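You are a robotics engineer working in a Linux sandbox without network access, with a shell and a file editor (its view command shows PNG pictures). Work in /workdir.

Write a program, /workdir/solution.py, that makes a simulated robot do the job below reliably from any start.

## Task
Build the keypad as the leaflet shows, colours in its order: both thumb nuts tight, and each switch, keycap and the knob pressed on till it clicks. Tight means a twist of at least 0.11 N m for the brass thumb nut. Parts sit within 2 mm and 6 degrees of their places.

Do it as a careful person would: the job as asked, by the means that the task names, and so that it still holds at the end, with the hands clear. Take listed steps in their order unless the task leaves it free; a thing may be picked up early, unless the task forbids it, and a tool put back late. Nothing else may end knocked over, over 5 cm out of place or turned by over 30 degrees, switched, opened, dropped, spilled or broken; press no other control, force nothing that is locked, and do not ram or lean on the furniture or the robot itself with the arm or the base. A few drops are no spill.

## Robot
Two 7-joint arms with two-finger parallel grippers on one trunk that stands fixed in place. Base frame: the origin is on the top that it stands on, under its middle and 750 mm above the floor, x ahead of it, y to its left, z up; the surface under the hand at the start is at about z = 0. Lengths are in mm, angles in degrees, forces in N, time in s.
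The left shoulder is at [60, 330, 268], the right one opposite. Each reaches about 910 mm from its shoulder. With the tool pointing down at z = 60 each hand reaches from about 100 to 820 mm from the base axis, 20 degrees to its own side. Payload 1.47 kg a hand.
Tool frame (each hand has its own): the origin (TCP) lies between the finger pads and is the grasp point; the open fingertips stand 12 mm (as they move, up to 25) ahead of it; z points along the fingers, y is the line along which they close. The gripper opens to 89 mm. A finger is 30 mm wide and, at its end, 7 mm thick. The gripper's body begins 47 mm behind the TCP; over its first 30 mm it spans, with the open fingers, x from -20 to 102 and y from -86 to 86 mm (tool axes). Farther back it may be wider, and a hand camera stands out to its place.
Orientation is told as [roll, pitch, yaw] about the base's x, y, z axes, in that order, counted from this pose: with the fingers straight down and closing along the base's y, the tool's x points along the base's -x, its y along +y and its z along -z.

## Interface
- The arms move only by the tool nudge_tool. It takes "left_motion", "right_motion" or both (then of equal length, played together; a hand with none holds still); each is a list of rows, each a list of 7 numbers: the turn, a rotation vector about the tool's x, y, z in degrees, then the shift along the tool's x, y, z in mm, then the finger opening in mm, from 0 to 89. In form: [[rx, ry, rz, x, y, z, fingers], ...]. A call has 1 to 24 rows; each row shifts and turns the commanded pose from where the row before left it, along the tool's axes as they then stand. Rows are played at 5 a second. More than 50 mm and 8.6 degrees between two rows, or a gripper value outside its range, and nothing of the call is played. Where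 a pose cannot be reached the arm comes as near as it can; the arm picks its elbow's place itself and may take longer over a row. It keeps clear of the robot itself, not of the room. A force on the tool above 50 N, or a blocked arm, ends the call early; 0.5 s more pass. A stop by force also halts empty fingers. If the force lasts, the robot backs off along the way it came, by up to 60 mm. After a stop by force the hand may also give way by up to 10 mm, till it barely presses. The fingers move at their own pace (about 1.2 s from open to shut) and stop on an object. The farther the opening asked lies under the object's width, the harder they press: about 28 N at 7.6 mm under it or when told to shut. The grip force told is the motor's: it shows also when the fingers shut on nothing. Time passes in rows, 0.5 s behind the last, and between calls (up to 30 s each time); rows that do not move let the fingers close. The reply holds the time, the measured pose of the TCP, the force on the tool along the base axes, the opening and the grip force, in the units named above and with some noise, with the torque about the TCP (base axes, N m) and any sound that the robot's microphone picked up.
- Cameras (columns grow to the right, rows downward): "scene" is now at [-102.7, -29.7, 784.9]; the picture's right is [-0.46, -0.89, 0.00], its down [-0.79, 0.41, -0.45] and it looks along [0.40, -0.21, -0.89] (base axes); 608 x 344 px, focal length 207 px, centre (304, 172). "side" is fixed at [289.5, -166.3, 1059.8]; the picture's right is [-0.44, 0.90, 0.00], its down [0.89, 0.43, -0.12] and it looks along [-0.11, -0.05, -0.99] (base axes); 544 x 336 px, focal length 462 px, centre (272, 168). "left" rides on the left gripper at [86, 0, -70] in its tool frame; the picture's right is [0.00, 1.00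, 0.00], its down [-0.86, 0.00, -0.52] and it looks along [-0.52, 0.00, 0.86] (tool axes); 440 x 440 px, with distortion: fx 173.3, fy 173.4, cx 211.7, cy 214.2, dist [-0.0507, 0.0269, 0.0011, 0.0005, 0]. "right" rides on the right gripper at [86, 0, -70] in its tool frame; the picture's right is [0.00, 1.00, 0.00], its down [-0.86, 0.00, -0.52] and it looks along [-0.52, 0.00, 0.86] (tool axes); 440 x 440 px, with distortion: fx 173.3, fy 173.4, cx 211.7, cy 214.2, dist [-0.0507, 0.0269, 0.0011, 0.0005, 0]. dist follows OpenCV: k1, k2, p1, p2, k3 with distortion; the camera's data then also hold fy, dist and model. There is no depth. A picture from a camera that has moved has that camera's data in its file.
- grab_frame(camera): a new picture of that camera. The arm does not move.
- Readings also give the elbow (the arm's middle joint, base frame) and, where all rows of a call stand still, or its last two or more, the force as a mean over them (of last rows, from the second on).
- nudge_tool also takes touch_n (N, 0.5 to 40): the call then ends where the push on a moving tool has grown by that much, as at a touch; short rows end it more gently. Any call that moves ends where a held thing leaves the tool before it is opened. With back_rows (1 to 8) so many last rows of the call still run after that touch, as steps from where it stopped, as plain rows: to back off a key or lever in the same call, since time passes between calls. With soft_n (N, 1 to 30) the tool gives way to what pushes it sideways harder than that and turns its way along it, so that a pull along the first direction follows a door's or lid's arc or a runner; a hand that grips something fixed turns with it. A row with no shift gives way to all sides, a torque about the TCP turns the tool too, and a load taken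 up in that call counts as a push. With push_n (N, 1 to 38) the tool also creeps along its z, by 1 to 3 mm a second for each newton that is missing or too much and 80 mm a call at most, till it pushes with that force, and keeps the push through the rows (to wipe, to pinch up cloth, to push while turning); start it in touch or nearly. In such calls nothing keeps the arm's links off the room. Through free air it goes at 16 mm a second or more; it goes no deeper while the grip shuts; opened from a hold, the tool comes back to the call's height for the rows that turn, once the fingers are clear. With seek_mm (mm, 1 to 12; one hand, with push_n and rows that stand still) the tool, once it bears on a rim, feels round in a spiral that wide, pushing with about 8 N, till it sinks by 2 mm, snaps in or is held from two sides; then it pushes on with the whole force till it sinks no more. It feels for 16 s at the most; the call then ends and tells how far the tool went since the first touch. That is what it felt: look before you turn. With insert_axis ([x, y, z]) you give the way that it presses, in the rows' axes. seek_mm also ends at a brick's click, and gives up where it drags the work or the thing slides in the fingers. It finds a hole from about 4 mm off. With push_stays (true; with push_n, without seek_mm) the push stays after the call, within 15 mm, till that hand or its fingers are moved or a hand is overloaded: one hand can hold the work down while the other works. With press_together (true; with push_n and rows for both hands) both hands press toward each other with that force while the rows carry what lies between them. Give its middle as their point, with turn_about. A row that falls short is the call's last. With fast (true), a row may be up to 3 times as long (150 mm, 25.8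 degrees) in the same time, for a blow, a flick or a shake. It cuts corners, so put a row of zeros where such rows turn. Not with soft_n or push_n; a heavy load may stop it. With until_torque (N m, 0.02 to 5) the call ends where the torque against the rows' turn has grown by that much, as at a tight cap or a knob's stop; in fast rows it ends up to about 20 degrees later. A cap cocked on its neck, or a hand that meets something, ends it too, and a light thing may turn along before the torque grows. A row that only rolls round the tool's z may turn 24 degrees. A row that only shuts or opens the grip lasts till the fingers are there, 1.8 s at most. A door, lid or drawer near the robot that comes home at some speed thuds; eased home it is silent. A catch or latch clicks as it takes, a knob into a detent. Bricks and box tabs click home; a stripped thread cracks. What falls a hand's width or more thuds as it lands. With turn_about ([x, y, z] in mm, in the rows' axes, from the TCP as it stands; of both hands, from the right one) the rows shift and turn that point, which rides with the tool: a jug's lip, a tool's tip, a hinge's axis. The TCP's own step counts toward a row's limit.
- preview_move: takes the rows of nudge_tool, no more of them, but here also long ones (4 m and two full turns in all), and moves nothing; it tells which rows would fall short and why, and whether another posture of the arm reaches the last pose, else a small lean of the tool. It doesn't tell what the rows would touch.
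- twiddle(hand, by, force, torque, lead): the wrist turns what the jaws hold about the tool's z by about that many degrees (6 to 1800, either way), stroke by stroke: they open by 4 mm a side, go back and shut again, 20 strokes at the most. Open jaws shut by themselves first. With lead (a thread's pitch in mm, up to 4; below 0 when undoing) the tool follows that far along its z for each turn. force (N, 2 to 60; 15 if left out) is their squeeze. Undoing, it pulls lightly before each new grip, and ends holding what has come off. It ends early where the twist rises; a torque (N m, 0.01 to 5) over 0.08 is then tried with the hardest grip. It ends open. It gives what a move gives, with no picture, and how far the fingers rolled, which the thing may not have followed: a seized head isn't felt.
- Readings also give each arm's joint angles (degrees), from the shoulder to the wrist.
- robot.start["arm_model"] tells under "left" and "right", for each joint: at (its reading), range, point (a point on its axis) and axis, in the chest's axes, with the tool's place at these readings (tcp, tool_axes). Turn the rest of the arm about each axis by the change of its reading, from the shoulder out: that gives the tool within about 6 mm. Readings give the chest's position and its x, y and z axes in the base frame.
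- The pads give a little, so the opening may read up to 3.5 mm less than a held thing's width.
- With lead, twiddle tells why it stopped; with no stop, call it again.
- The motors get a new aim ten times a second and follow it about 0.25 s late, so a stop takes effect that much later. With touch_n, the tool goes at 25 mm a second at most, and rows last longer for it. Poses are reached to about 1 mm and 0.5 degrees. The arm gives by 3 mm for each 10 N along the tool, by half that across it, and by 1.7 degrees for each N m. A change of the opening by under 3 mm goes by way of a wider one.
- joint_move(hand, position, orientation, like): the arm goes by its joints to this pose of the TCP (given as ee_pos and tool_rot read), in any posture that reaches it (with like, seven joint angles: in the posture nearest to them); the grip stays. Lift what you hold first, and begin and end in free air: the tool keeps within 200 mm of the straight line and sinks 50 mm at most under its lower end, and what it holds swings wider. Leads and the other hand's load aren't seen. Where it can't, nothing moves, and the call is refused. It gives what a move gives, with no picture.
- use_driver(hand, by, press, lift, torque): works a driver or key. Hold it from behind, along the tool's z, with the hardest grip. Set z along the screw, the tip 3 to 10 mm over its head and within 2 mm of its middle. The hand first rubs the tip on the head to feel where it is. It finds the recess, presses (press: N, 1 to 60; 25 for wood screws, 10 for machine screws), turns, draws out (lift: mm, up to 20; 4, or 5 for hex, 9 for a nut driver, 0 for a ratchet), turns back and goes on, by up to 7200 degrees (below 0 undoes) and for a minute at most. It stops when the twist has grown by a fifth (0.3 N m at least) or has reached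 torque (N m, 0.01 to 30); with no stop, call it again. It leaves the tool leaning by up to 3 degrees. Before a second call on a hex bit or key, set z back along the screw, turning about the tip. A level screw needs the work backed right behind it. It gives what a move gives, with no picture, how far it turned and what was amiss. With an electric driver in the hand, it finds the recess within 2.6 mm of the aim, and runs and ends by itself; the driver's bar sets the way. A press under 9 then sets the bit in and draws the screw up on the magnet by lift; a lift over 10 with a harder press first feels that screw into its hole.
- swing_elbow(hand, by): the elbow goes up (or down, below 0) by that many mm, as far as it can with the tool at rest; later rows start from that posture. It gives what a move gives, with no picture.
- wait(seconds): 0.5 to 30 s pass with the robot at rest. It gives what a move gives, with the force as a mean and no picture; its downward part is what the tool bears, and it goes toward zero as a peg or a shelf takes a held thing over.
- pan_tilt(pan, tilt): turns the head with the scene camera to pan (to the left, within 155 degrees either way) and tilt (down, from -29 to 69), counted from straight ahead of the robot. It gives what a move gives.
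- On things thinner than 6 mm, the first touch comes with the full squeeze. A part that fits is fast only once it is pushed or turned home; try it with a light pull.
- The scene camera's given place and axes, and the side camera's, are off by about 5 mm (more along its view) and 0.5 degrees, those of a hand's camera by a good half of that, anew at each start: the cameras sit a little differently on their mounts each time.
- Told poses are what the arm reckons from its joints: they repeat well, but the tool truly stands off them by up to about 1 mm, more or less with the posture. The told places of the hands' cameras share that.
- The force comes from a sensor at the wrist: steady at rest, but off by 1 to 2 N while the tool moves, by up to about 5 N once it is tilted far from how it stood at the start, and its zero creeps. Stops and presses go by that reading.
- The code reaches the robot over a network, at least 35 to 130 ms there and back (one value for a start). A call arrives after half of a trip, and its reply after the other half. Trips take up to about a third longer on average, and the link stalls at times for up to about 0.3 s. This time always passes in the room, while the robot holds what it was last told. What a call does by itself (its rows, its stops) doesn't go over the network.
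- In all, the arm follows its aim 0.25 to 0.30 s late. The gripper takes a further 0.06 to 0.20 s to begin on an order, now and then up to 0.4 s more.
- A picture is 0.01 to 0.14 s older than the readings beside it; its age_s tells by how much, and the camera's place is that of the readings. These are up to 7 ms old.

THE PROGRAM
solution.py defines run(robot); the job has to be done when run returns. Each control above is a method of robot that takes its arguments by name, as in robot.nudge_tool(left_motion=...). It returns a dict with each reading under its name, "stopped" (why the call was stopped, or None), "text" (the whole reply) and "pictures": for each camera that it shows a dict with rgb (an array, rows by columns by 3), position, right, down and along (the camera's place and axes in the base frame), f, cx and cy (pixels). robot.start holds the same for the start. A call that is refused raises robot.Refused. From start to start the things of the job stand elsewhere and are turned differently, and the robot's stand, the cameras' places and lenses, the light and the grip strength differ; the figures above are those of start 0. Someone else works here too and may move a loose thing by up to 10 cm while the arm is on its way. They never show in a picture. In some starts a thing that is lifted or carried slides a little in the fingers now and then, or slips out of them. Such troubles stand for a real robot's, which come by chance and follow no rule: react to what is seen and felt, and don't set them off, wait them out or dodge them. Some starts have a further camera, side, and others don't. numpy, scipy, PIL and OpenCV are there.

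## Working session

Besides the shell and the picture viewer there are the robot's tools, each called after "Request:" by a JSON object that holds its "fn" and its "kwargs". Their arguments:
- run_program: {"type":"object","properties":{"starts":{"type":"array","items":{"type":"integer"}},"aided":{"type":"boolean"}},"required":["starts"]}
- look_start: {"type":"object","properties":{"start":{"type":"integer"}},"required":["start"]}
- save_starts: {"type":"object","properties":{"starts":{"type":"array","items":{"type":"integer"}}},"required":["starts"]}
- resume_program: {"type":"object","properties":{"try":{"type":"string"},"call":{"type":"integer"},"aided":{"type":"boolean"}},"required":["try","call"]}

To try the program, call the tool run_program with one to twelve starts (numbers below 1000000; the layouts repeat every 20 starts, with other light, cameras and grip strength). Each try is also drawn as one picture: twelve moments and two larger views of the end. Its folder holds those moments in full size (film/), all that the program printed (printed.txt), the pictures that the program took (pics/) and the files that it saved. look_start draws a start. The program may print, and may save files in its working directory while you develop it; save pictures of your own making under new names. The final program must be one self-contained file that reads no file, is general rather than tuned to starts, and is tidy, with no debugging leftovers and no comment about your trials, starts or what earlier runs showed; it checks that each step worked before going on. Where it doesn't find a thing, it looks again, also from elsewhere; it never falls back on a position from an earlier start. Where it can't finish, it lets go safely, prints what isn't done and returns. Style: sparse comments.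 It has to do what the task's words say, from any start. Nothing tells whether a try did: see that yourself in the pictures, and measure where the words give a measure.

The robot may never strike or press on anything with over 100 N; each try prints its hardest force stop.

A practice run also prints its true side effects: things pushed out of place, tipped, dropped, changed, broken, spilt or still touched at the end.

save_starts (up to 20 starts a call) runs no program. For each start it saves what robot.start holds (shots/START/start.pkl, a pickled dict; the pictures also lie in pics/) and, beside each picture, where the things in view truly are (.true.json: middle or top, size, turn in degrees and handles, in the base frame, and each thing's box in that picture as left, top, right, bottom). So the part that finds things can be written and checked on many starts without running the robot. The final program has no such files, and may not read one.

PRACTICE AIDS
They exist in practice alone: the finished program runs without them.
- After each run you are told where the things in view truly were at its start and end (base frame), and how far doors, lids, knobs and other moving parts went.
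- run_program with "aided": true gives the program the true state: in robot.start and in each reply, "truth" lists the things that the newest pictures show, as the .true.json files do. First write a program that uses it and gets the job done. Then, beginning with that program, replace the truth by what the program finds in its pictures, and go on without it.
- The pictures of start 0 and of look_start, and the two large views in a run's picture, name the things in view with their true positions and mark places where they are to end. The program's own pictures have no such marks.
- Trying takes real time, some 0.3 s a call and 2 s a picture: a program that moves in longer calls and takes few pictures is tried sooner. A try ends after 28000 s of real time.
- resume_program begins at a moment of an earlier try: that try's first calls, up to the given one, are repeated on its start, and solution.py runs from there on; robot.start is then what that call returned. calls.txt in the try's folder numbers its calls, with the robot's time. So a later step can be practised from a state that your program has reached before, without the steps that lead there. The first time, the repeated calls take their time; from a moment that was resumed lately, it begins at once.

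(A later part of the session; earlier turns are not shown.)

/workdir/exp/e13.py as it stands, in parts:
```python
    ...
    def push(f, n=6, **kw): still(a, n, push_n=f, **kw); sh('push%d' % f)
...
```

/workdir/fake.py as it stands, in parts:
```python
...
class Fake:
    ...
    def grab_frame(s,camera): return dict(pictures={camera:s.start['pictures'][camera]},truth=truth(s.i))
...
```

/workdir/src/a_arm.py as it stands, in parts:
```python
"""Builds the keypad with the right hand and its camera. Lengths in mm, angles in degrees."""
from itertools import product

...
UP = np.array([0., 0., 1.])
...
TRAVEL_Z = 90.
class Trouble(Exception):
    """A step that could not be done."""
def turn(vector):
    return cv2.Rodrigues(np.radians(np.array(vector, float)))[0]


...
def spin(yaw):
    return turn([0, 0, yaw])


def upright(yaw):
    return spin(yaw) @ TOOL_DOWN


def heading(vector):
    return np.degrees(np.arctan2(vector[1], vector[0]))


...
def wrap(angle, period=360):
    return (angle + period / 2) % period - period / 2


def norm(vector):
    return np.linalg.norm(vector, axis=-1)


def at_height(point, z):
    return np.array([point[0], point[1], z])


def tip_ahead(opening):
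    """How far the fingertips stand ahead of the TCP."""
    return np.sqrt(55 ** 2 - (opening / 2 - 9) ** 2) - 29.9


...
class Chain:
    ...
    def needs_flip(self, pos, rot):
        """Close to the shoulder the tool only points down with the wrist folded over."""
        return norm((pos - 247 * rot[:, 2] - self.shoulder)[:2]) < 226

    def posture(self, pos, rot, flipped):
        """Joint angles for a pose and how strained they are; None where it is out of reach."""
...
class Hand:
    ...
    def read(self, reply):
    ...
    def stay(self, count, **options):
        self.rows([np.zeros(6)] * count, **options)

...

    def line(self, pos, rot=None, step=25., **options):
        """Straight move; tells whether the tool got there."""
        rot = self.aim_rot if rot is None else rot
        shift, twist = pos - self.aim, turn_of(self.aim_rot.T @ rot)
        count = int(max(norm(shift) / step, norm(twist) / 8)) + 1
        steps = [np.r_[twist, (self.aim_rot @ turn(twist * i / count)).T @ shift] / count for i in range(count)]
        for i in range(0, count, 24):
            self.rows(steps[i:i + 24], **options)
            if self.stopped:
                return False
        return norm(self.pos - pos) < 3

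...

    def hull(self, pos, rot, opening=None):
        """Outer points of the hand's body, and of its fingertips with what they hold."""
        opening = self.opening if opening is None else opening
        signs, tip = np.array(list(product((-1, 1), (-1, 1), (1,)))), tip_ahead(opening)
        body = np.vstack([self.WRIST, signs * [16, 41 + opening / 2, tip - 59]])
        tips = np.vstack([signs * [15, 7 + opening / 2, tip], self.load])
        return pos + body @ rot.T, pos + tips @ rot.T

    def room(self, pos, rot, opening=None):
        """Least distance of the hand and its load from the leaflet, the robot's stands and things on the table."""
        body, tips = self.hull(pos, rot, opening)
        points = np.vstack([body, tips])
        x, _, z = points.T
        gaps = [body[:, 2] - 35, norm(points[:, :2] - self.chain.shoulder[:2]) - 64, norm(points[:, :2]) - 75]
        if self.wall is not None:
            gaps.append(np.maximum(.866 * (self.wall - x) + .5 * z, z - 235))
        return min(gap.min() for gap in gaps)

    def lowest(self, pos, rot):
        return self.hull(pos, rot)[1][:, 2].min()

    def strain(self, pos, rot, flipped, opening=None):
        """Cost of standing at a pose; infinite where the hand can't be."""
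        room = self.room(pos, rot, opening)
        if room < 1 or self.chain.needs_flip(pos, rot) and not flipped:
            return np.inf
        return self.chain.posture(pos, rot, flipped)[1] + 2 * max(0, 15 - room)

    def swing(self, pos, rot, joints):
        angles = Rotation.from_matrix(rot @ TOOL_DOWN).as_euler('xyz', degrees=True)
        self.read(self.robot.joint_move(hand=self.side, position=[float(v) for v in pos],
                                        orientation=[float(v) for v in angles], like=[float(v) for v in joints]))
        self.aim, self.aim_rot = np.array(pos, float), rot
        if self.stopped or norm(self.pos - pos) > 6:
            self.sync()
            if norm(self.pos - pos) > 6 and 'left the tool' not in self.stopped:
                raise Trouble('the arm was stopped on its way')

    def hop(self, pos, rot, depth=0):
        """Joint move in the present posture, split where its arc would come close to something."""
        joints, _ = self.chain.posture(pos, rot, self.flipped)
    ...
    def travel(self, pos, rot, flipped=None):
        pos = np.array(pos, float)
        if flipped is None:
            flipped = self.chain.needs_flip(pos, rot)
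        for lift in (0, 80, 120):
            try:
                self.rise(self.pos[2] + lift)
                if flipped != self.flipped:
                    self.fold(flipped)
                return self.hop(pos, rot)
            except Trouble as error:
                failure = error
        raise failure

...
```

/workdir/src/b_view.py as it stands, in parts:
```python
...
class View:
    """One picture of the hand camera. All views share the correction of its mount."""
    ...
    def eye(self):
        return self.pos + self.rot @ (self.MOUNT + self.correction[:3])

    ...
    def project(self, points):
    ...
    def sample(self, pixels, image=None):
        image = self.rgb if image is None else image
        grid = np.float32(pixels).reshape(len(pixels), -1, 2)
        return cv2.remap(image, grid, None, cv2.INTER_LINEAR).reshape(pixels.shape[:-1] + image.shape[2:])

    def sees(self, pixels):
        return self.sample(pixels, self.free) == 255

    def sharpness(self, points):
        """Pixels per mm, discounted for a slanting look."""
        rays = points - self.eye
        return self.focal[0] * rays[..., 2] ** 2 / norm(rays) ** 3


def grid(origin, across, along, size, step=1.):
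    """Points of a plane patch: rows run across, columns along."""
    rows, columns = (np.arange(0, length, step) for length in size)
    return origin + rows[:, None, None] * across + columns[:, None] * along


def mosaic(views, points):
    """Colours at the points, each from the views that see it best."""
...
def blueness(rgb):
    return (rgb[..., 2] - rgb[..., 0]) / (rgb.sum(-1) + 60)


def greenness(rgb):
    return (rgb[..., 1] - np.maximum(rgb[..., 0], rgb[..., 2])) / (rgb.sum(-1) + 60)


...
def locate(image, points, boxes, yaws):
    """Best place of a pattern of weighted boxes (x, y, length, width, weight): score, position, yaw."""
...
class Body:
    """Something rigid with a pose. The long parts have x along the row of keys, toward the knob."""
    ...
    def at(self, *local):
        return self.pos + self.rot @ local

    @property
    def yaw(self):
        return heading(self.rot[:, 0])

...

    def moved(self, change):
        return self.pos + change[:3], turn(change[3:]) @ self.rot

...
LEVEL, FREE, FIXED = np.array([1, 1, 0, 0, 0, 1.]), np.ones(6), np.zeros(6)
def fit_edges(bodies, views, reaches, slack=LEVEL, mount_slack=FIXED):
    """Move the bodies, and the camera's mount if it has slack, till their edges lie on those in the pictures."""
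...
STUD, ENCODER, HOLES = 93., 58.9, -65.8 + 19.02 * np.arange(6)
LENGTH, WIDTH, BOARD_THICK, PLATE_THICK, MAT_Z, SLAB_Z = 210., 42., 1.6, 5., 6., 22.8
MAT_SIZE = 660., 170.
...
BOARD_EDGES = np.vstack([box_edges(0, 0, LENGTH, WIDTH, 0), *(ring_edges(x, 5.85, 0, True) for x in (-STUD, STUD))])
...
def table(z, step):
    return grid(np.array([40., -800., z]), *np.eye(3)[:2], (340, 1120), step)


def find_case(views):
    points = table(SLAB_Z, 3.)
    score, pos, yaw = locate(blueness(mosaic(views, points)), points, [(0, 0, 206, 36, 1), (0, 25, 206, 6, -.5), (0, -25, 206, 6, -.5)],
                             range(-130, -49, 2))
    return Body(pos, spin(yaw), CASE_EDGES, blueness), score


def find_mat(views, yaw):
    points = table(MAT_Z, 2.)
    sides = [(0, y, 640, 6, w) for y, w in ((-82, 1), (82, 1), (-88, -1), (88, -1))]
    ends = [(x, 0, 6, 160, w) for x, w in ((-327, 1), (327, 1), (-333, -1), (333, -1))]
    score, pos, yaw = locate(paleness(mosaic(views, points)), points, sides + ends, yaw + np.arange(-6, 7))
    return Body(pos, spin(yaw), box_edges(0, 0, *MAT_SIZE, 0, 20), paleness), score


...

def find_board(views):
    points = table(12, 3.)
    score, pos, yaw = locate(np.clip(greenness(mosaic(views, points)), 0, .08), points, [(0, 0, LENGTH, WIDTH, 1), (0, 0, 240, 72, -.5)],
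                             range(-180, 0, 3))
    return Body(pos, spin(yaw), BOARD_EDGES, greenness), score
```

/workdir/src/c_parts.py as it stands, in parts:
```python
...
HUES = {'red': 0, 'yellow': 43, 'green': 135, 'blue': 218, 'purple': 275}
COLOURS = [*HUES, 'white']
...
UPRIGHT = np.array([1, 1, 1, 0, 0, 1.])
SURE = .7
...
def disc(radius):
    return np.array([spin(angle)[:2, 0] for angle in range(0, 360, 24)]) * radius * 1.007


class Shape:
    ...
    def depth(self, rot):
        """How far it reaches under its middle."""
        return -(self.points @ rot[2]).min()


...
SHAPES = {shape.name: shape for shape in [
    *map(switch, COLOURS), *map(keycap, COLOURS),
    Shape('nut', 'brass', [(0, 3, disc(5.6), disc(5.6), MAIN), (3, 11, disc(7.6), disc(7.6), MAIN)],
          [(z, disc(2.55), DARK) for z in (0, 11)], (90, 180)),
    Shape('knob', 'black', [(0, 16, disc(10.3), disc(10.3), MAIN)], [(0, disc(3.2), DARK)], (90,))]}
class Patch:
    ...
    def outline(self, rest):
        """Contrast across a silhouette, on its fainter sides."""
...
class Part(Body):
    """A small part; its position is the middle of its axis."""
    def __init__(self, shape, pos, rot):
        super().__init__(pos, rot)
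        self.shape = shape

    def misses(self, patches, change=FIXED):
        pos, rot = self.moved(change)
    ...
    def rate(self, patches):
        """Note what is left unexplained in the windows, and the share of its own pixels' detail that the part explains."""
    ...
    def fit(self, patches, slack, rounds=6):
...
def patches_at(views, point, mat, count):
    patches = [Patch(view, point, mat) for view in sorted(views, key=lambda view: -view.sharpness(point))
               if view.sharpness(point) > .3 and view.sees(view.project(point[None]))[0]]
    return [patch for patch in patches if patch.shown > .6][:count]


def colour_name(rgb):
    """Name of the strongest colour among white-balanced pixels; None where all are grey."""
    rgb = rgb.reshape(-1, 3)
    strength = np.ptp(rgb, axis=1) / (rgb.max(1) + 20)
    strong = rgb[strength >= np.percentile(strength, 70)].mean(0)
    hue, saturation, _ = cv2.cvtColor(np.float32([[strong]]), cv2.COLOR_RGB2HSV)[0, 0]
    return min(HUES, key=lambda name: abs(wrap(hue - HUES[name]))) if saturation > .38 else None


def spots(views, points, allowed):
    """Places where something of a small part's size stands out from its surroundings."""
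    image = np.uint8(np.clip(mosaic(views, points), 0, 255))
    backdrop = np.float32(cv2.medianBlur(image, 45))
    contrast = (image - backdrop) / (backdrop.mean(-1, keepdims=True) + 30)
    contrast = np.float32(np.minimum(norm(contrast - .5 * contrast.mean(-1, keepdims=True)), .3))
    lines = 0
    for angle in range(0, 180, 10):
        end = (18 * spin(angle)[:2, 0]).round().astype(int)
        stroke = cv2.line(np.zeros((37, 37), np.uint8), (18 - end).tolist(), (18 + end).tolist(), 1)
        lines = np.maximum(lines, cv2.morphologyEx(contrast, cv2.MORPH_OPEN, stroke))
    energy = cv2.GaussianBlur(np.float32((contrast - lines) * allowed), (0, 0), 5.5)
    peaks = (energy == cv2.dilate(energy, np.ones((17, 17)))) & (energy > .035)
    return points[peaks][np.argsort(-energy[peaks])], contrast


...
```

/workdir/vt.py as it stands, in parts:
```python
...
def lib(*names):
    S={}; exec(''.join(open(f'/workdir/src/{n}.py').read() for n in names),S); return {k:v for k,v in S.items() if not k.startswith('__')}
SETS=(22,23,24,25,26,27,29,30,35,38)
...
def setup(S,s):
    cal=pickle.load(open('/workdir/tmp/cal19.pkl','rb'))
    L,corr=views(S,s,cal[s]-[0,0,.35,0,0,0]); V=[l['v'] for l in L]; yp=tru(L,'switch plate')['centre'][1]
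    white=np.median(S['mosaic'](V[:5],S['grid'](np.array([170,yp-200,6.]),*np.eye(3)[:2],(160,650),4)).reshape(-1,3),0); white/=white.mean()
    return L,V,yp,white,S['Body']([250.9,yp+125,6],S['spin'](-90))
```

View /workdir/tmp/a.png

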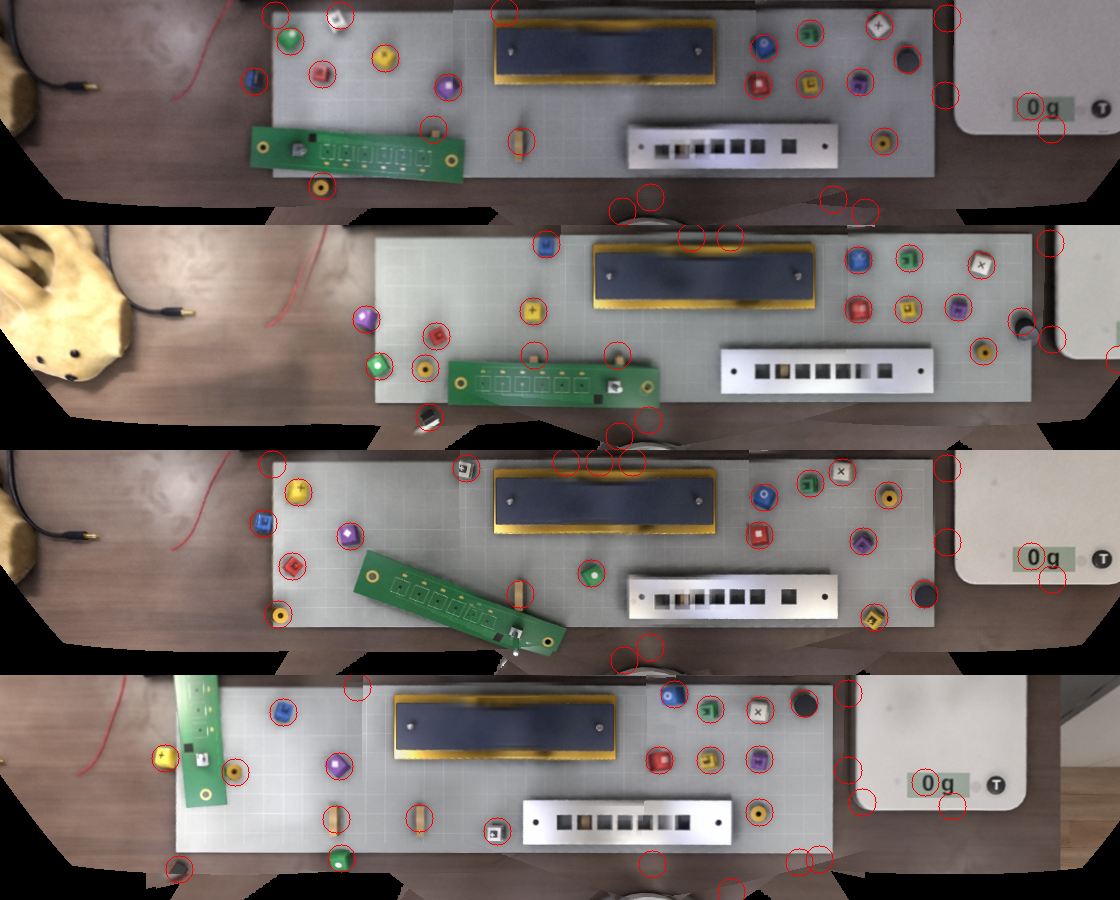

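```bash
cd /workdir; python3 - <<'E'
import re
a=open('src/a_arm.py').read()
old=a[a.index('    def hull('):a.index('    def swing(')]
new='''    def hull(self, pos, rot, opening=None):
        """Outer points of the hand's body, and of its fingertips with what they hold."""
        opening = self.opening if opening is None else opening
        signs, tip = np.array(list(product((-1, 1), (-1, 1), (1,)))), tip_ahead(opening)
        body = np.vstack([self.WRIST, signs * [16, 41 + opening / 2, tip - 59]])
        body = ((body + body[:, None]) / 2)[np.triu_indices(len(body))]
        tips = np.vstack([signs * [15, 7 + opening / 2, tip], self.load])
        return pos + body @ rot.T, pos + tips @ rot.T

    def room(self, pos, rot, opening=None):
        """Least distance of the hand and its load from the leaflet, the robot's stands and things on the table."""
        body, tips = self.hull(pos, rot, opening)
        points = np.vstack([body, tips])
        x, y, z = points.T
        gaps = [body[:, 2] - 26, np.hypot(x - self.chain.shoulder[0], abs(y) - abs(self.chain.shoulder[1])) - 64,
                np.hypot(x, y) - np.where(abs(z - 92) < 30, 74, 52)]
        if self.wall is not None:
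            gaps.append(np.maximum(.866 * (self.wall - x) + .5 * z, z - 235))
        return min(gap.min() for gap in gaps)

    def lowest(self, pos, rot):
        return np.vstack(self.hull(pos, rot))[:, 2].min()

    def strain(self, pos, rot, flipped, opening=None):
        """Cost of standing at a pose; infinite where the hand can't be."""
        room = self.room(pos, rot, opening)
        if room < 1 or self.chain.needs_flip(pos, rot) and not flipped:
            return np.inf
        joints, strain = self.chain.posture(pos, rot, flipped)
        return strain if joints is None else strain + 2 * max(0, 15 - room) + .03 * abs(joints - self.joints).max()

    def choose(self, options):
        """The cheapest of (cost, poses, opening, result), and the wrist posture that serves all its poses."""
        least, choice = np.inf, None
        for cost, poses, opening, result in sorted(options, key=lambda option: option[0]):
            for flipped in (self.flipped,) if len(self.load) else (False, True):
                total = cost + 40 * (flipped != self.flipped)
                for pos, rot in poses:
                    if total < least:
                        total += self.strain(pos, rot, flipped, opening)
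                if total < least:
                    least, choice = total, (result, flipped)
        if choice is None:
            raise Trouble('the arm cannot get there')
        return choice

'''
a=a.replace(old,new)
a=a.replace('''        if flipped is None:
            flipped = self.chain.needs_flip(pos, rot)
''','''        flipped = self.flipped if flipped is None else flipped
''')
a=a.replace('''    def line(self, pos''','''    def push(self, force, count, **options):
        self.stay(count, push_n=force, **(options or {'soft_n': 1}))

    def line(self, pos''')
a=a.replace("from itertools import product","from itertools import permutations, product")
open('src/a_arm.py','w').write(a)

b=open('src/b_view.py').read()
b=b.replace('''    def moved(self, change):''','''    def within(self, frame):
        """This pose in the axes of another body, or of the hand."""
        return Body((self.pos - frame.pos) @ frame.rot, frame.rot.T @ self.rot)

    def tool_for(self, pos, rot):
        """Where the tool must be to bring this pose, given in its axes, to that one."""
        rot = rot @ self.rot.T
        return pos - rot @ self.pos, rot

    def moved(self, change):''')
b=b.replace('''        return self.pos + self.rot @ local
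''','''        return self.pos + self.rot @ local

    def covers(self, points, length, width):
        return np.all(abs((points - self.pos) @ spin(self.yaw))[..., :2] < [length / 2, width / 2], -1)
''')
b=b[:b.index('def find_board')]+'''def find_board(views):
    points = table(12, 3.)
    score, pos, yaw = locate(np.clip(greenness(mosaic(views, points)), 0, .08), points, [(0, 0, LENGTH, WIDTH, 1), (0, 0, 240, 72, -.5)],
                             range(-180, 0, 3))
    return Body(pos, spin(yaw), BOARD_EDGES, greenness), score


def face_encoder(board, views):
    """Turn the board's axes so that x points to the end where the encoder hides the green."""
    def green(x):
        return np.median(greenness(mosaic(views, grid(board.at(x - 5, -5, 5), *board.rot.T[:2], (11, 11)))))

    if green(ENCODER) > green(-ENCODER):
        board.rot = board.rot @ spin(180)
'''
open('src/b_view.py','w').write(b)

c=open('src/c_parts.py').read()
old=c[c.index('def spots('):]
new='''def bulk_map(image, known, on_mat):
    """Contrast of whatever is thicker than a line against the mat or the table under it."""
    def kernel(size):
        return cv2.getStructuringElement(cv2.MORPH_ELLIPSE, (size, size))

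    contrast = np.full(known.shape, .3, np.float32)
    for zone in map(np.uint8, (on_mat, ~on_mat)):
        inside = (known & (cv2.erode(zone, kernel(7)) > 0))[..., None]
        sums = cv2.blur(cv2.blur(np.dstack([image, np.ones_like(contrast)]) * inside, (45, 45)), (45, 45))
        filled = np.where(inside, image, sums[..., :3] / (sums[..., 3:] + 1e-6))
        backdrop = np.float32(cv2.medianBlur(np.uint8(filled.clip(0, 255)), 45))
        miss = (image - backdrop) / (backdrop.mean(-1, keepdims=True) + 30)
        contrast = np.minimum(contrast, norm(miss - .5 * miss.mean(-1, keepdims=True)) + 1 - cv2.dilate(zone, kernel(9)))
    return cv2.morphologyEx(cv2.morphologyEx(contrast * known, cv2.MORPH_CLOSE, kernel(5)), cv2.MORPH_OPEN, kernel(7))


def floor_at(mat, points, margin=0):
    return MAT_Z * mat.covers(points, *np.add(MAT_SIZE, 2 * margin))


def may_lean(part, mat):
    return part.match < SURE or floor_at(mat, part.pos, 12) != floor_at(mat, part.pos, -6)


def recognise(views, spot, mat, white, thorough):
    """The part that best explains what the views show at a spot; only a thorough search tries tipped poses."""
    patches = patches_at(views, spot, mat, 3 if thorough else 2)
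    if not patches:
        return None
    view = patches[0].view
    colour = colour_name(view.sample(view.project(grid(spot - [6, 6, 0], *np.eye(3)[:2], (13, 13)))) / white)
    names = [f'{colour or "white"} {kind}' for kind in ('switch', 'keycap')]
    shapes = [SHAPES[name] for name in names + {'yellow': ['brass nut'], None: ['black knob']}.get(colour, [])]

    def guess(shape, point, rot):
        z = floor_at(mat, point) + shape.depth(rot)
        return Part(shape, point + (view.eye - point) * (z - point[2]) / (view.eye[2] - point[2]), rot).rate(patches[:1])

    def doubt(part):
        foot = part.pos[2] - part.shape.depth(part.rot)
        hover = min(abs(foot - floor_at(mat, part.pos, margin)) for margin in (-6, 4))
        return part.cost * (1 + .08 * (part.tilt > 1) + .1 * np.clip(hover - 1.2, 0, 2))

    def best(parts, count):
        return sorted(parts, key=doubt)[:count]

    finds = []
    for shape in shapes:
        seed, = best([guess(shape, spot + [x, y, 0], spin(20)) for x, y in product((-4, 0, 4), repeat=2)], 1)
        seed, = best([guess(shape, seed.pos, spin(yaw)) for yaw in range(0, 1 if shape.round else 90, 15)], 1)
        finds.append(seed.fit(patches[:1], LEVEL).fit(patches, UPRIGHT if len(patches) > 1 else LEVEL))
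    upright_part, = best(finds, 1)
    if thorough and may_lean(upright_part, mat):
        for shape in shapes:
            seeds = [guess(shape, upright_part.pos, spin(yaw) @ turn([0, tilt, 0])) for tilt in (*shape.rests, 30) for yaw in range(0, 360, 20)]
            seeds = best([seed.fit(patches[:2], LEVEL, 2) for seed in best(seeds, 8)], 2)
            finds += [part for part in (seed.fit(patches, FREE, 9) for seed in seeds) if part.tilt > 12]
    part, = best(finds, 1)
    part.edge = np.mean([patch.outline(rest) for patch, rest in zip(patches, part.rests)])
    return part
'''
c=c.replace(old,new)
c=c.replace('''        self.shape = shape

''','''        self.shape, self.edge, self.visits = shape, 0., 0

    @property
    def credit(self):
        return self.match * min(1, self.edge / .2)

''')
open('src/c_parts.py','w').write(c)
E
cat > src/d_bench.py <<'E'


# ---------------------------------------------------------------- the work place

class Bench:
    """What is known of the work place, and the ways to look at it."""

    def __init__(self, robot, hand):
        self.robot, self.hand = robot, hand
        self.correction = np.zeros(6)
        self.ground = table(11, 1.)
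        self.clutter = np.zeros(self.ground.shape[:2], np.float32)
        self.parts, self.high_views = [], []
        self.mat = self.case = self.keypad = self.white = None

    def snap(self):
        hand = self.hand
        picture = self.robot.grab_frame(camera=hand.side)['pictures'][hand.side]
        return View(picture, hand.pos, hand.rot, hand.width, self.correction)

    def look(self, point, z=TRAVEL_Z, back=View.MOUNT[0], yaw=None):
        """Picture of a point with the TCP about that far past it; by default from straight above."""
        options = []
        for angle, past in product(range(0, 360, 30), (0, 25, 55, 86, 110, 125)):
            pose = at_height(point, z) - past * upright(angle)[:, 0], upright(angle)
            options.append((.5 * abs(past - back) + (0 if yaw is None else abs(wrap(angle - yaw))), [pose], None, pose))
        pose, flipped = self.hand.choose(options)
        self.hand.travel(*pose, flipped)
        return self.snap()

    def survey(self, points, z):
        """Pictures that show all the points well, as far as the arm can get to them."""
        views = []
        for point in points:
            ring = point + np.insert(disc(20), 2, 0, 1)
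            if not any(view.sharpness(point) > .65 * view.sharpness(at_height(view.eye, point[2])) and view.sees(view.project(ring)).all()
                       for view in views):
                try:
                    views.append(self.look(point, z))
                except Trouble:
                    continue
        return views

    def overview(self, x=230.):
        self.high_views = self.survey([np.array([x, y, 0]) for y in range(-620, 141, 40)], 260)

    def explore(self):
        """Find the case and the mat, and calibrate the camera's mount on the case."""
        for x in (230., 300., 170.):
            self.overview(x)
            self.case, case_score = find_case(self.high_views)
            self.mat, mat_score = find_mat(self.high_views, self.case.yaw)
            if case_score > .08 and mat_score > .1:
                break
        else:
            raise Trouble('the case is not to be seen')
        fit_edges([self.case, self.mat], self.high_views, (4, 2))
        self.hand.wall = self.mat.at(0, MAT_SIZE[1] / 2 + 9, 0)[0]
        views = self.high_views + [self.look(self.case.pos, 105, 0, self.case.yaw + angle) for angle in (180, 270, 0, 60)]
        fit_edges([self.case], views, (8, 5, 3, 2, 1.5), LEVEL, FREE)
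        fit_edges([self.mat], views, (3, 2))
        greys = mosaic(views, grid(self.mat.at(-320, -80, 0), *self.mat.rot.T[:2], (640, 160), 4))
        self.white = np.median(greys, (0, 1)) / np.median(greys, (0, 1)).mean()

    def read_leaflet(self):
        """The colours of the keys, from the leaflet's view of the keypad from above."""
        slope, along = turn(-30 * self.mat.rot[:, 0] * -1) @ UP, self.mat.rot[:, 0]
        page = grid(at_height(self.mat.at(-120, MAT_SIZE[1] / 2 + 9, 0), 3), slope, along, (110, 460), 1.)
        frame = [(0, y, 98, 3, weight) for offset, weight in ((7.5, -1), (12.5, 2), (17, -1)) for y in (-offset, offset)]
        frame += [(x, 0, 3, 24, weight) for offset, weight in ((49.5, 1), (54, -1)) for x in (-offset, offset)]
        views = []
        for x, z in ((200, 100), (170, 130), (60, 100), (-80, 100)):
            views.append(self.look(self.mat.at(x, 68, 0), z, 0, self.mat.yaw + 180))
            image = mosaic(views[-1:], page) / self.white
            score, centre, _ = locate(-blueness(image), page, frame, (90,))
            keys = [mosaic(views[-1:], grid(centre + .46 * x * along - 3.5 * (slope + along), slope, along, (7.5, 7.5), .5)) for x in HOLES]
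            order = [colour_name(key / self.white) or 'white' for key in keys]
            if score > .3 and sorted(order) == sorted(COLOURS):
                return order
        raise Trouble('the leaflet could not be read')

    def measure(self, body, slack, reaches=(12, 8, 5, 3, 2, 1.5)):
        views = [self.look(body.at(x, 0, 0)) for x in (-75, 75)]
        fit_edges([body], views, reaches, slack)
        return views

    def locate_long(self, finder):
        """Find the board or the plate from above and measure it from close by."""
        for attempt in range(4):
            if attempt or not self.high_views:
                self.overview((230., 230., 160., 290.)[attempt])
            body, _ = finder(self.high_views)
            fit_edges([body], self.high_views, (6, 4, 2), FREE * .3)
            views = self.measure(body, FREE)
            if body.match > .6:
                return body, views
        raise Trouble('a long part is not to be seen')

    def height_at(self, points):
        return np.max([floor_at(self.mat, points, 2), 24 * self.case.covers(points, 226, 66), 50 * self.case.covers(points, 212, 44)], 0)

    def clutter_at(self, points, image=None):
        cells = np.clip(np.int32(points - self.ground[0, 0] + .5)[..., :2], 0, np.array(self.clutter.shape) - 1)
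        return (self.clutter if image is None else image)[cells[..., 0], cells[..., 1]]

    def scan(self, views, centre, reach):
        """Renew the map of obstacles around a point; gives the spots there that may be small parts."""
        row, column = np.int32(centre - self.ground[0, 0])[:2]
        window = np.s_[max(0, row - reach - 40):max(1, row + reach + 40), max(0, column - reach - 40):max(1, column + reach + 40)]
        points = self.ground[window]
        image = mosaic(views, points)
        known = cv2.erode(np.uint8(image.sum(-1) > 0), np.ones((5, 5))) > 0
        known &= ~self.case.covers(points, 226, 66) & (points[..., 0] < self.hand.wall + 2)
        known &= (norm(points[..., :2] - self.hand.chain.shoulder[:2]) > 70) & (norm(points[..., :2]) > 54)
        bulk = bulk_map(image, known, floor_at(self.mat, points) > 0)
        fresh = known & (norm((points - centre)[..., :2]) < reach)
        self.clutter[window][fresh] = bulk[fresh]
        energy = cv2.GaussianBlur(bulk, (0, 0), 5.5)
        return points[fresh & (energy == cv2.dilate(energy, np.ones((19, 19)))) & (energy > .08)]

    def search(self, centre, reach, margin):
        """List the small parts around a point, up to a margin beside the mat."""
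        def wanted(points):
            return (norm((points - centre)[..., :2]) < reach) & self.mat.covers(points, *np.add(MAT_SIZE, 2 * margin))

        points = self.ground[60:280:40, ::40].copy()
        points[1::2] = points[1::2, ::-1]
        views = self.survey([point for row in points[[4, 1, 2, 3, 0, 5]] for point in row[wanted(row)]], 120)
        spots = [spot for spot in self.scan(views, centre, reach) if wanted(spot)]
        finds = [recognise(views, spot, self.mat, self.white, False) for spot in spots]
        self.parts = [part for part in self.parts if not wanted(part.pos)] + [part for part in finds if part and part.credit > .05]

    def inspect(self, guess):
        """Look closely at a listed place and correct the list; gives the part there and its pictures."""
        self.parts.remove(guess)
        views = [self.look(guess.pos)]
        spots = [spot for spot in self.scan(views, guess.pos, 50) if norm((spot - guess.pos)[:2]) < 16]
        spot = min(spots, key=lambda spot: norm(spot - guess.pos), default=guess.pos)
        part = recognise(views, spot, self.mat, self.white, False)
        if part and spots and may_lean(part, self.mat):
            views.append(self.look(spot, 75, 0, heading(views[0].rot[:, 1])))
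            part = recognise(views, spot, self.mat, self.white, True)
        if not part or part.credit < .2:
            return None, views
        part.visits = guess.visits + 1
        self.parts = [other for other in self.parts if norm(other.pos - part.pos) > 10] + [part]
        return part, views

    def find(self, name):
        """Inspect the likeliest places for a part, and search anew, ever wider, while it is at none of them."""
        shape, lost = SHAPES[name], []

        def promise(part):
            if part.shape is shape:
                return 1 + part.credit - .1 * part.visits
            alike = {part.shape.colour, shape.colour}
            unsure = not part.visits and part.match < SURE
            return part.credit * (not part.visits) * (len(alike) == 1 or unsure and alike in ({'white', 'black'}, {'yellow', 'brass'}))

        for margin in (40, 130, 130, 130):
            while max(map(promise, self.parts), default=0) > .05:
                guess = max(self.parts, key=promise)
                part, views = self.inspect(guess)
                if part and part.shape is shape:
                    return part, views
                if guess.shape is shape and guess.credit > .45 and not lost:
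                    lost.append(guess)
                    self.search(guess.pos, 130, 130)
            self.search(self.mat.pos, 600, margin if not self.parts else 130)
        raise Trouble(f'the {name} is not to be seen')
E
cat > t5.py <<'E'
from vt import *
S=lib('a_arm','b_view','c_parts','d_bench'); globals().update(S)
for s in SETS:
    L,V,yp,white,mat=setup(S,s)
    b=Bench(None,None); b.mat=mat; b.white=white; b.look=lambda *a:V[8]
    loc=S['locate']
    def spy(*a):
        r=loc(*a); print('   ',round(float(r[0]),2),r[1]-mat.pos,end=' '); return r
    Bench.read_leaflet.__globals__['locate']=spy
    try: print(s,b.read_leaflet())
    except Exception as e: print(s,e)
E
python3 t5.py
```

```text
    0.2 [  61.5  -130.     53.29]     0.2 [  61.5  -130.     53.29]     0.2 [  61.5  -130.     53.29]     0.2 [  61.5  -130.     53.29] 22 the leaflet could not be read
    0.19 [  39.5 -178.    91.4]     0.19 [  39.5 -178.    91.4]     0.19 [  39.5 -178.    91.4]     0.19 [  39.5 -178.    91.4] 23 the leaflet could not be read
    0.18 [  39.5 -180.    91.4]     0.18 [  39.5 -180.    91.4]     0.18 [  39.5 -180.    91.4]     0.18 [  39.5 -180.    91.4] 24 the leaflet could not be read
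    0.2 [  39.5 -178.    91.4]     0.2 [  39.5 -178.    91.4]     0.2 [  39.5 -178.    91.4]     0.2 [  39.5 -178.    91.4] 25 the leaflet could not be read
    0.19 [  61.5  -129.     53.29]     0.19 [  61.5  -129.     53.29]     0.19 [  61.5  -129.     53.29]     0.19 [  61.5  -129.     53.29] 26 the leaflet could not be read
    0.18 [  39.5 -272.    91.4]     0.18 [  39.5 -272.    91.4]     0.18 [  39.5 -272.    91.4]     0.18 [  39.5 -272.    91.4] 27 the leaflet could not be read
    0.2 [  39.5 -180.    91.4]     0.2 [  39.5 -180.    91.4]     0.2 [  39.5 -180.    91.4]     0.2 [  39.5 -180.    91.4] 29 the leaflet could not be read
    0.2 [  39.5 -180.    91.4]     0.2 [  39.5 -180.    91.4]     0.2 [  39.5 -180.    91.4]     0.2 [  39.5 -180.    91.4] 30 the leaflet could not be read
    0.21 [  73.   -136.     33.37]     0.21 [  73.   -136.     33.37]     0.21 [  73.   -136.     33.37]     0.21 [  73.   -136.     33.37] 35 the leaflet could not be read
    0.2 [  39.5 -179.    91.4]     0.2 [  39.5 -179.    91.4]     0.2 [  39.5 -179.    91.4]     0.2 [  39.5 -179.    91.4] 38 the leaflet could not be read
```

```bash
cd /workdir; sed -i 's|slope, along = turn(-30 \* self.mat.rot\[:, 0\] \* -1) @ UP, self.mat.rot\[:, 0\]|slope, along = self.mat.rot @ [0, .5, .866], self.mat.rot[:, 0]|' src/d_bench.py; python3 t5.py | cut -c1-150
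```

```text
    0.79 [ 115.   -226.     33.37]     0.79 [ 115.   -226.     33.37]     0.79 [ 115.   -226.     33.37]     0.79 [ 115.   -226.     33.37] 22 the lea
    0.74 [ 115.   -226.     33.37]     0.74 [ 115.   -226.     33.37]     0.74 [ 115.   -226.     33.37]     0.74 [ 115.   -226.     33.37] 23 the lea
    0.63 [ 115.   -226.     33.37]     0.63 [ 115.   -226.     33.37]     0.63 [ 115.   -226.     33.37]     0.63 [ 115.   -226.     33.37] 24 the lea
    0.75 [ 115.   -226.     33.37]     0.75 [ 115.   -226.     33.37]     0.75 [ 115.   -226.     33.37]     0.75 [ 115.   -226.     33.37] 25 the lea
    0.74 [ 115.   -225.     33.37]     0.74 [ 115.   -225.     33.37]     0.74 [ 115.   -225.     33.37]     0.74 [ 115.   -225.     33.37] 26 the lea
    0.73 [ 115.   -227.     33.37]     0.73 [ 115.   -227.     33.37]     0.73 [ 115.   -227.     33.37]     0.73 [ 115.   -227.     33.37] 27 the lea
    0.8 [ 115.   -226.     33.37]     0.8 [ 115.   -226.     33.37]     0.8 [ 115.   -226.     33.37]     0.8 [ 115.   -226.     33.37] 29 the leaflet
    0.79 [ 114.5  -226.     32.51]     0.79 [ 114.5  -226.     32.51]     0.79 [ 114.5  -226.     32.51]     0.79 [ 114.5  -226.     32.51] 30 the lea
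    0.78 [ 114.5  -226.     32.51]     0.78 [ 114.5  -226.     32.51]     0.78 [ 114.5  -226.     32.51]     0.78 [ 114.5  -226.     32.51] 35 the lea
    0.83 [ 115.   -226.     33.37]     0.83 [ 115.   -226.     33.37]     0.83 [ 115.   -226.     33.37]     0.83 [ 115.   -226.     33.37] 38 the lea
```

```bash
cd /workdir; python3 - <<'E'
d=open('src/d_bench.py').read()
old=d[d.index("            image = mosaic(views[-1:], page)"):d.index("        raise Trouble('the leaflet could")]
new='''            score, centre, _ = locate(-blueness(mosaic([view], page) / self.white), page, frame, (90,))
            keys = [mosaic([view], grid(centre + .46 * x * along - 3 * (slope + along), slope, along, (6.5, 6.5), .5)) for x in HOLES]
            tints = [chroma(key.mean((0, 1)) / self.white) for key in keys]
            fits = [{'white': -norm(tint), **{name: tint @ spin(hue)[:2, 0] for name, hue in HUES.items()}} for tint in tints]
            order = max(permutations(COLOURS), key=lambda order: sum(fit[name] for fit, name in zip(fits, order)))
            if score > .4 and all(fit[name] > (-.15 if name == 'white' else .8 * norm(tint)) for fit, name, tint in zip(fits, order, tints)):
                return order
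'''
d=d.replace(old,new).replace("        views = []\n        for x, z in ((200","        for x, z in ((200").replace("views.append(self.look(self.mat.at(x, 68, 0), z, 0, self.mat.yaw + 180))","view = self.look(self.mat.at(x, 68, 0), z, 0, self.mat.yaw + 180)")
open('src/d_bench.py','w').write(d)
c=open('src/c_parts.py').read()
c=c.replace('''def colour_name(''','''def chroma(rgb):
    """Hue and saturation as a vector."""
    hue, saturation, _ = cv2.cvtColor(np.float32([[rgb]]), cv2.COLOR_RGB2HSV)[0, 0]
    return saturation * spin(hue)[:2, 0]


def colour_name(''')
c=c.replace('''    strong = rgb[strength >= np.percentile(strength, 70)].mean(0)
    hue, saturation, _ = cv2.cvtColor(np.float32([[strong]]), cv2.COLOR_RGB2HSV)[0, 0]
    return min(HUES, key=lambda name: abs(wrap(hue - HUES[name]))) if saturation > .38 else None
''','''    tint = chroma(rgb[strength >= np.percentile(strength, 70)].mean(0))
    return min(HUES, key=lambda name: abs(wrap(heading(tint) - HUES[name]))) if norm(tint) > .38 else None
''')
open('src/c_parts.py','w').write(c)
E
cat > t5.py <<'E'
from vt import *
S=lib('a_arm','b_view','c_parts','d_bench'); globals().update(S)
for s in SETS:
    L,V,yp,white,mat=setup(S,s)
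    b=Bench(None,None); b.mat=mat; b.white=white; b.look=lambda *a:V[8]
    def spy(a):
        r=chroma(a); print('%4d %.2f'%(heading(r)%360,norm(r)),end=' '); return r
    Bench.read_leaflet.__globals__['chroma']=spy
    try: print(s,''.join(c[0] for c in b.read_leaflet()))
    except Exception as e: print(s,e)
E
python3 t5.py | cut -c1-150
```

```text
 118 0.27    4 0.51   42 0.62  222 0.45   26 0.08  282 0.31 22 grybwp
 120 0.26    5 0.45   43 0.60  222 0.46   28 0.07  282 0.28 23 grybwp
 110 0.24    6 0.46   40 0.57  224 0.42   21 0.08  281 0.25 24 grybwp
 113 0.26    6 0.47   42 0.61  223 0.42   29 0.09  285 0.27 25 grybwp
 117 0.25    5 0.47   42 0.59  222 0.43   28 0.08  281 0.28 26 grybwp
 107 0.26    6 0.50   42 0.60  221 0.42   29 0.09  286 0.24 27 grybwp
 116 0.28    5 0.52   43 0.62  221 0.46   30 0.09  283 0.29 29 grybwp
 110 0.27    6 0.53   42 0.60  222 0.45   29 0.08  282 0.29 30 grybwp
 113 0.25    4 0.51   42 0.61  222 0.45   25 0.10  286 0.28 35 grybwp
 117 0.30    5 0.54   43 0.61  222 0.46   34 0.08  283 0.29 38 grybwp
```

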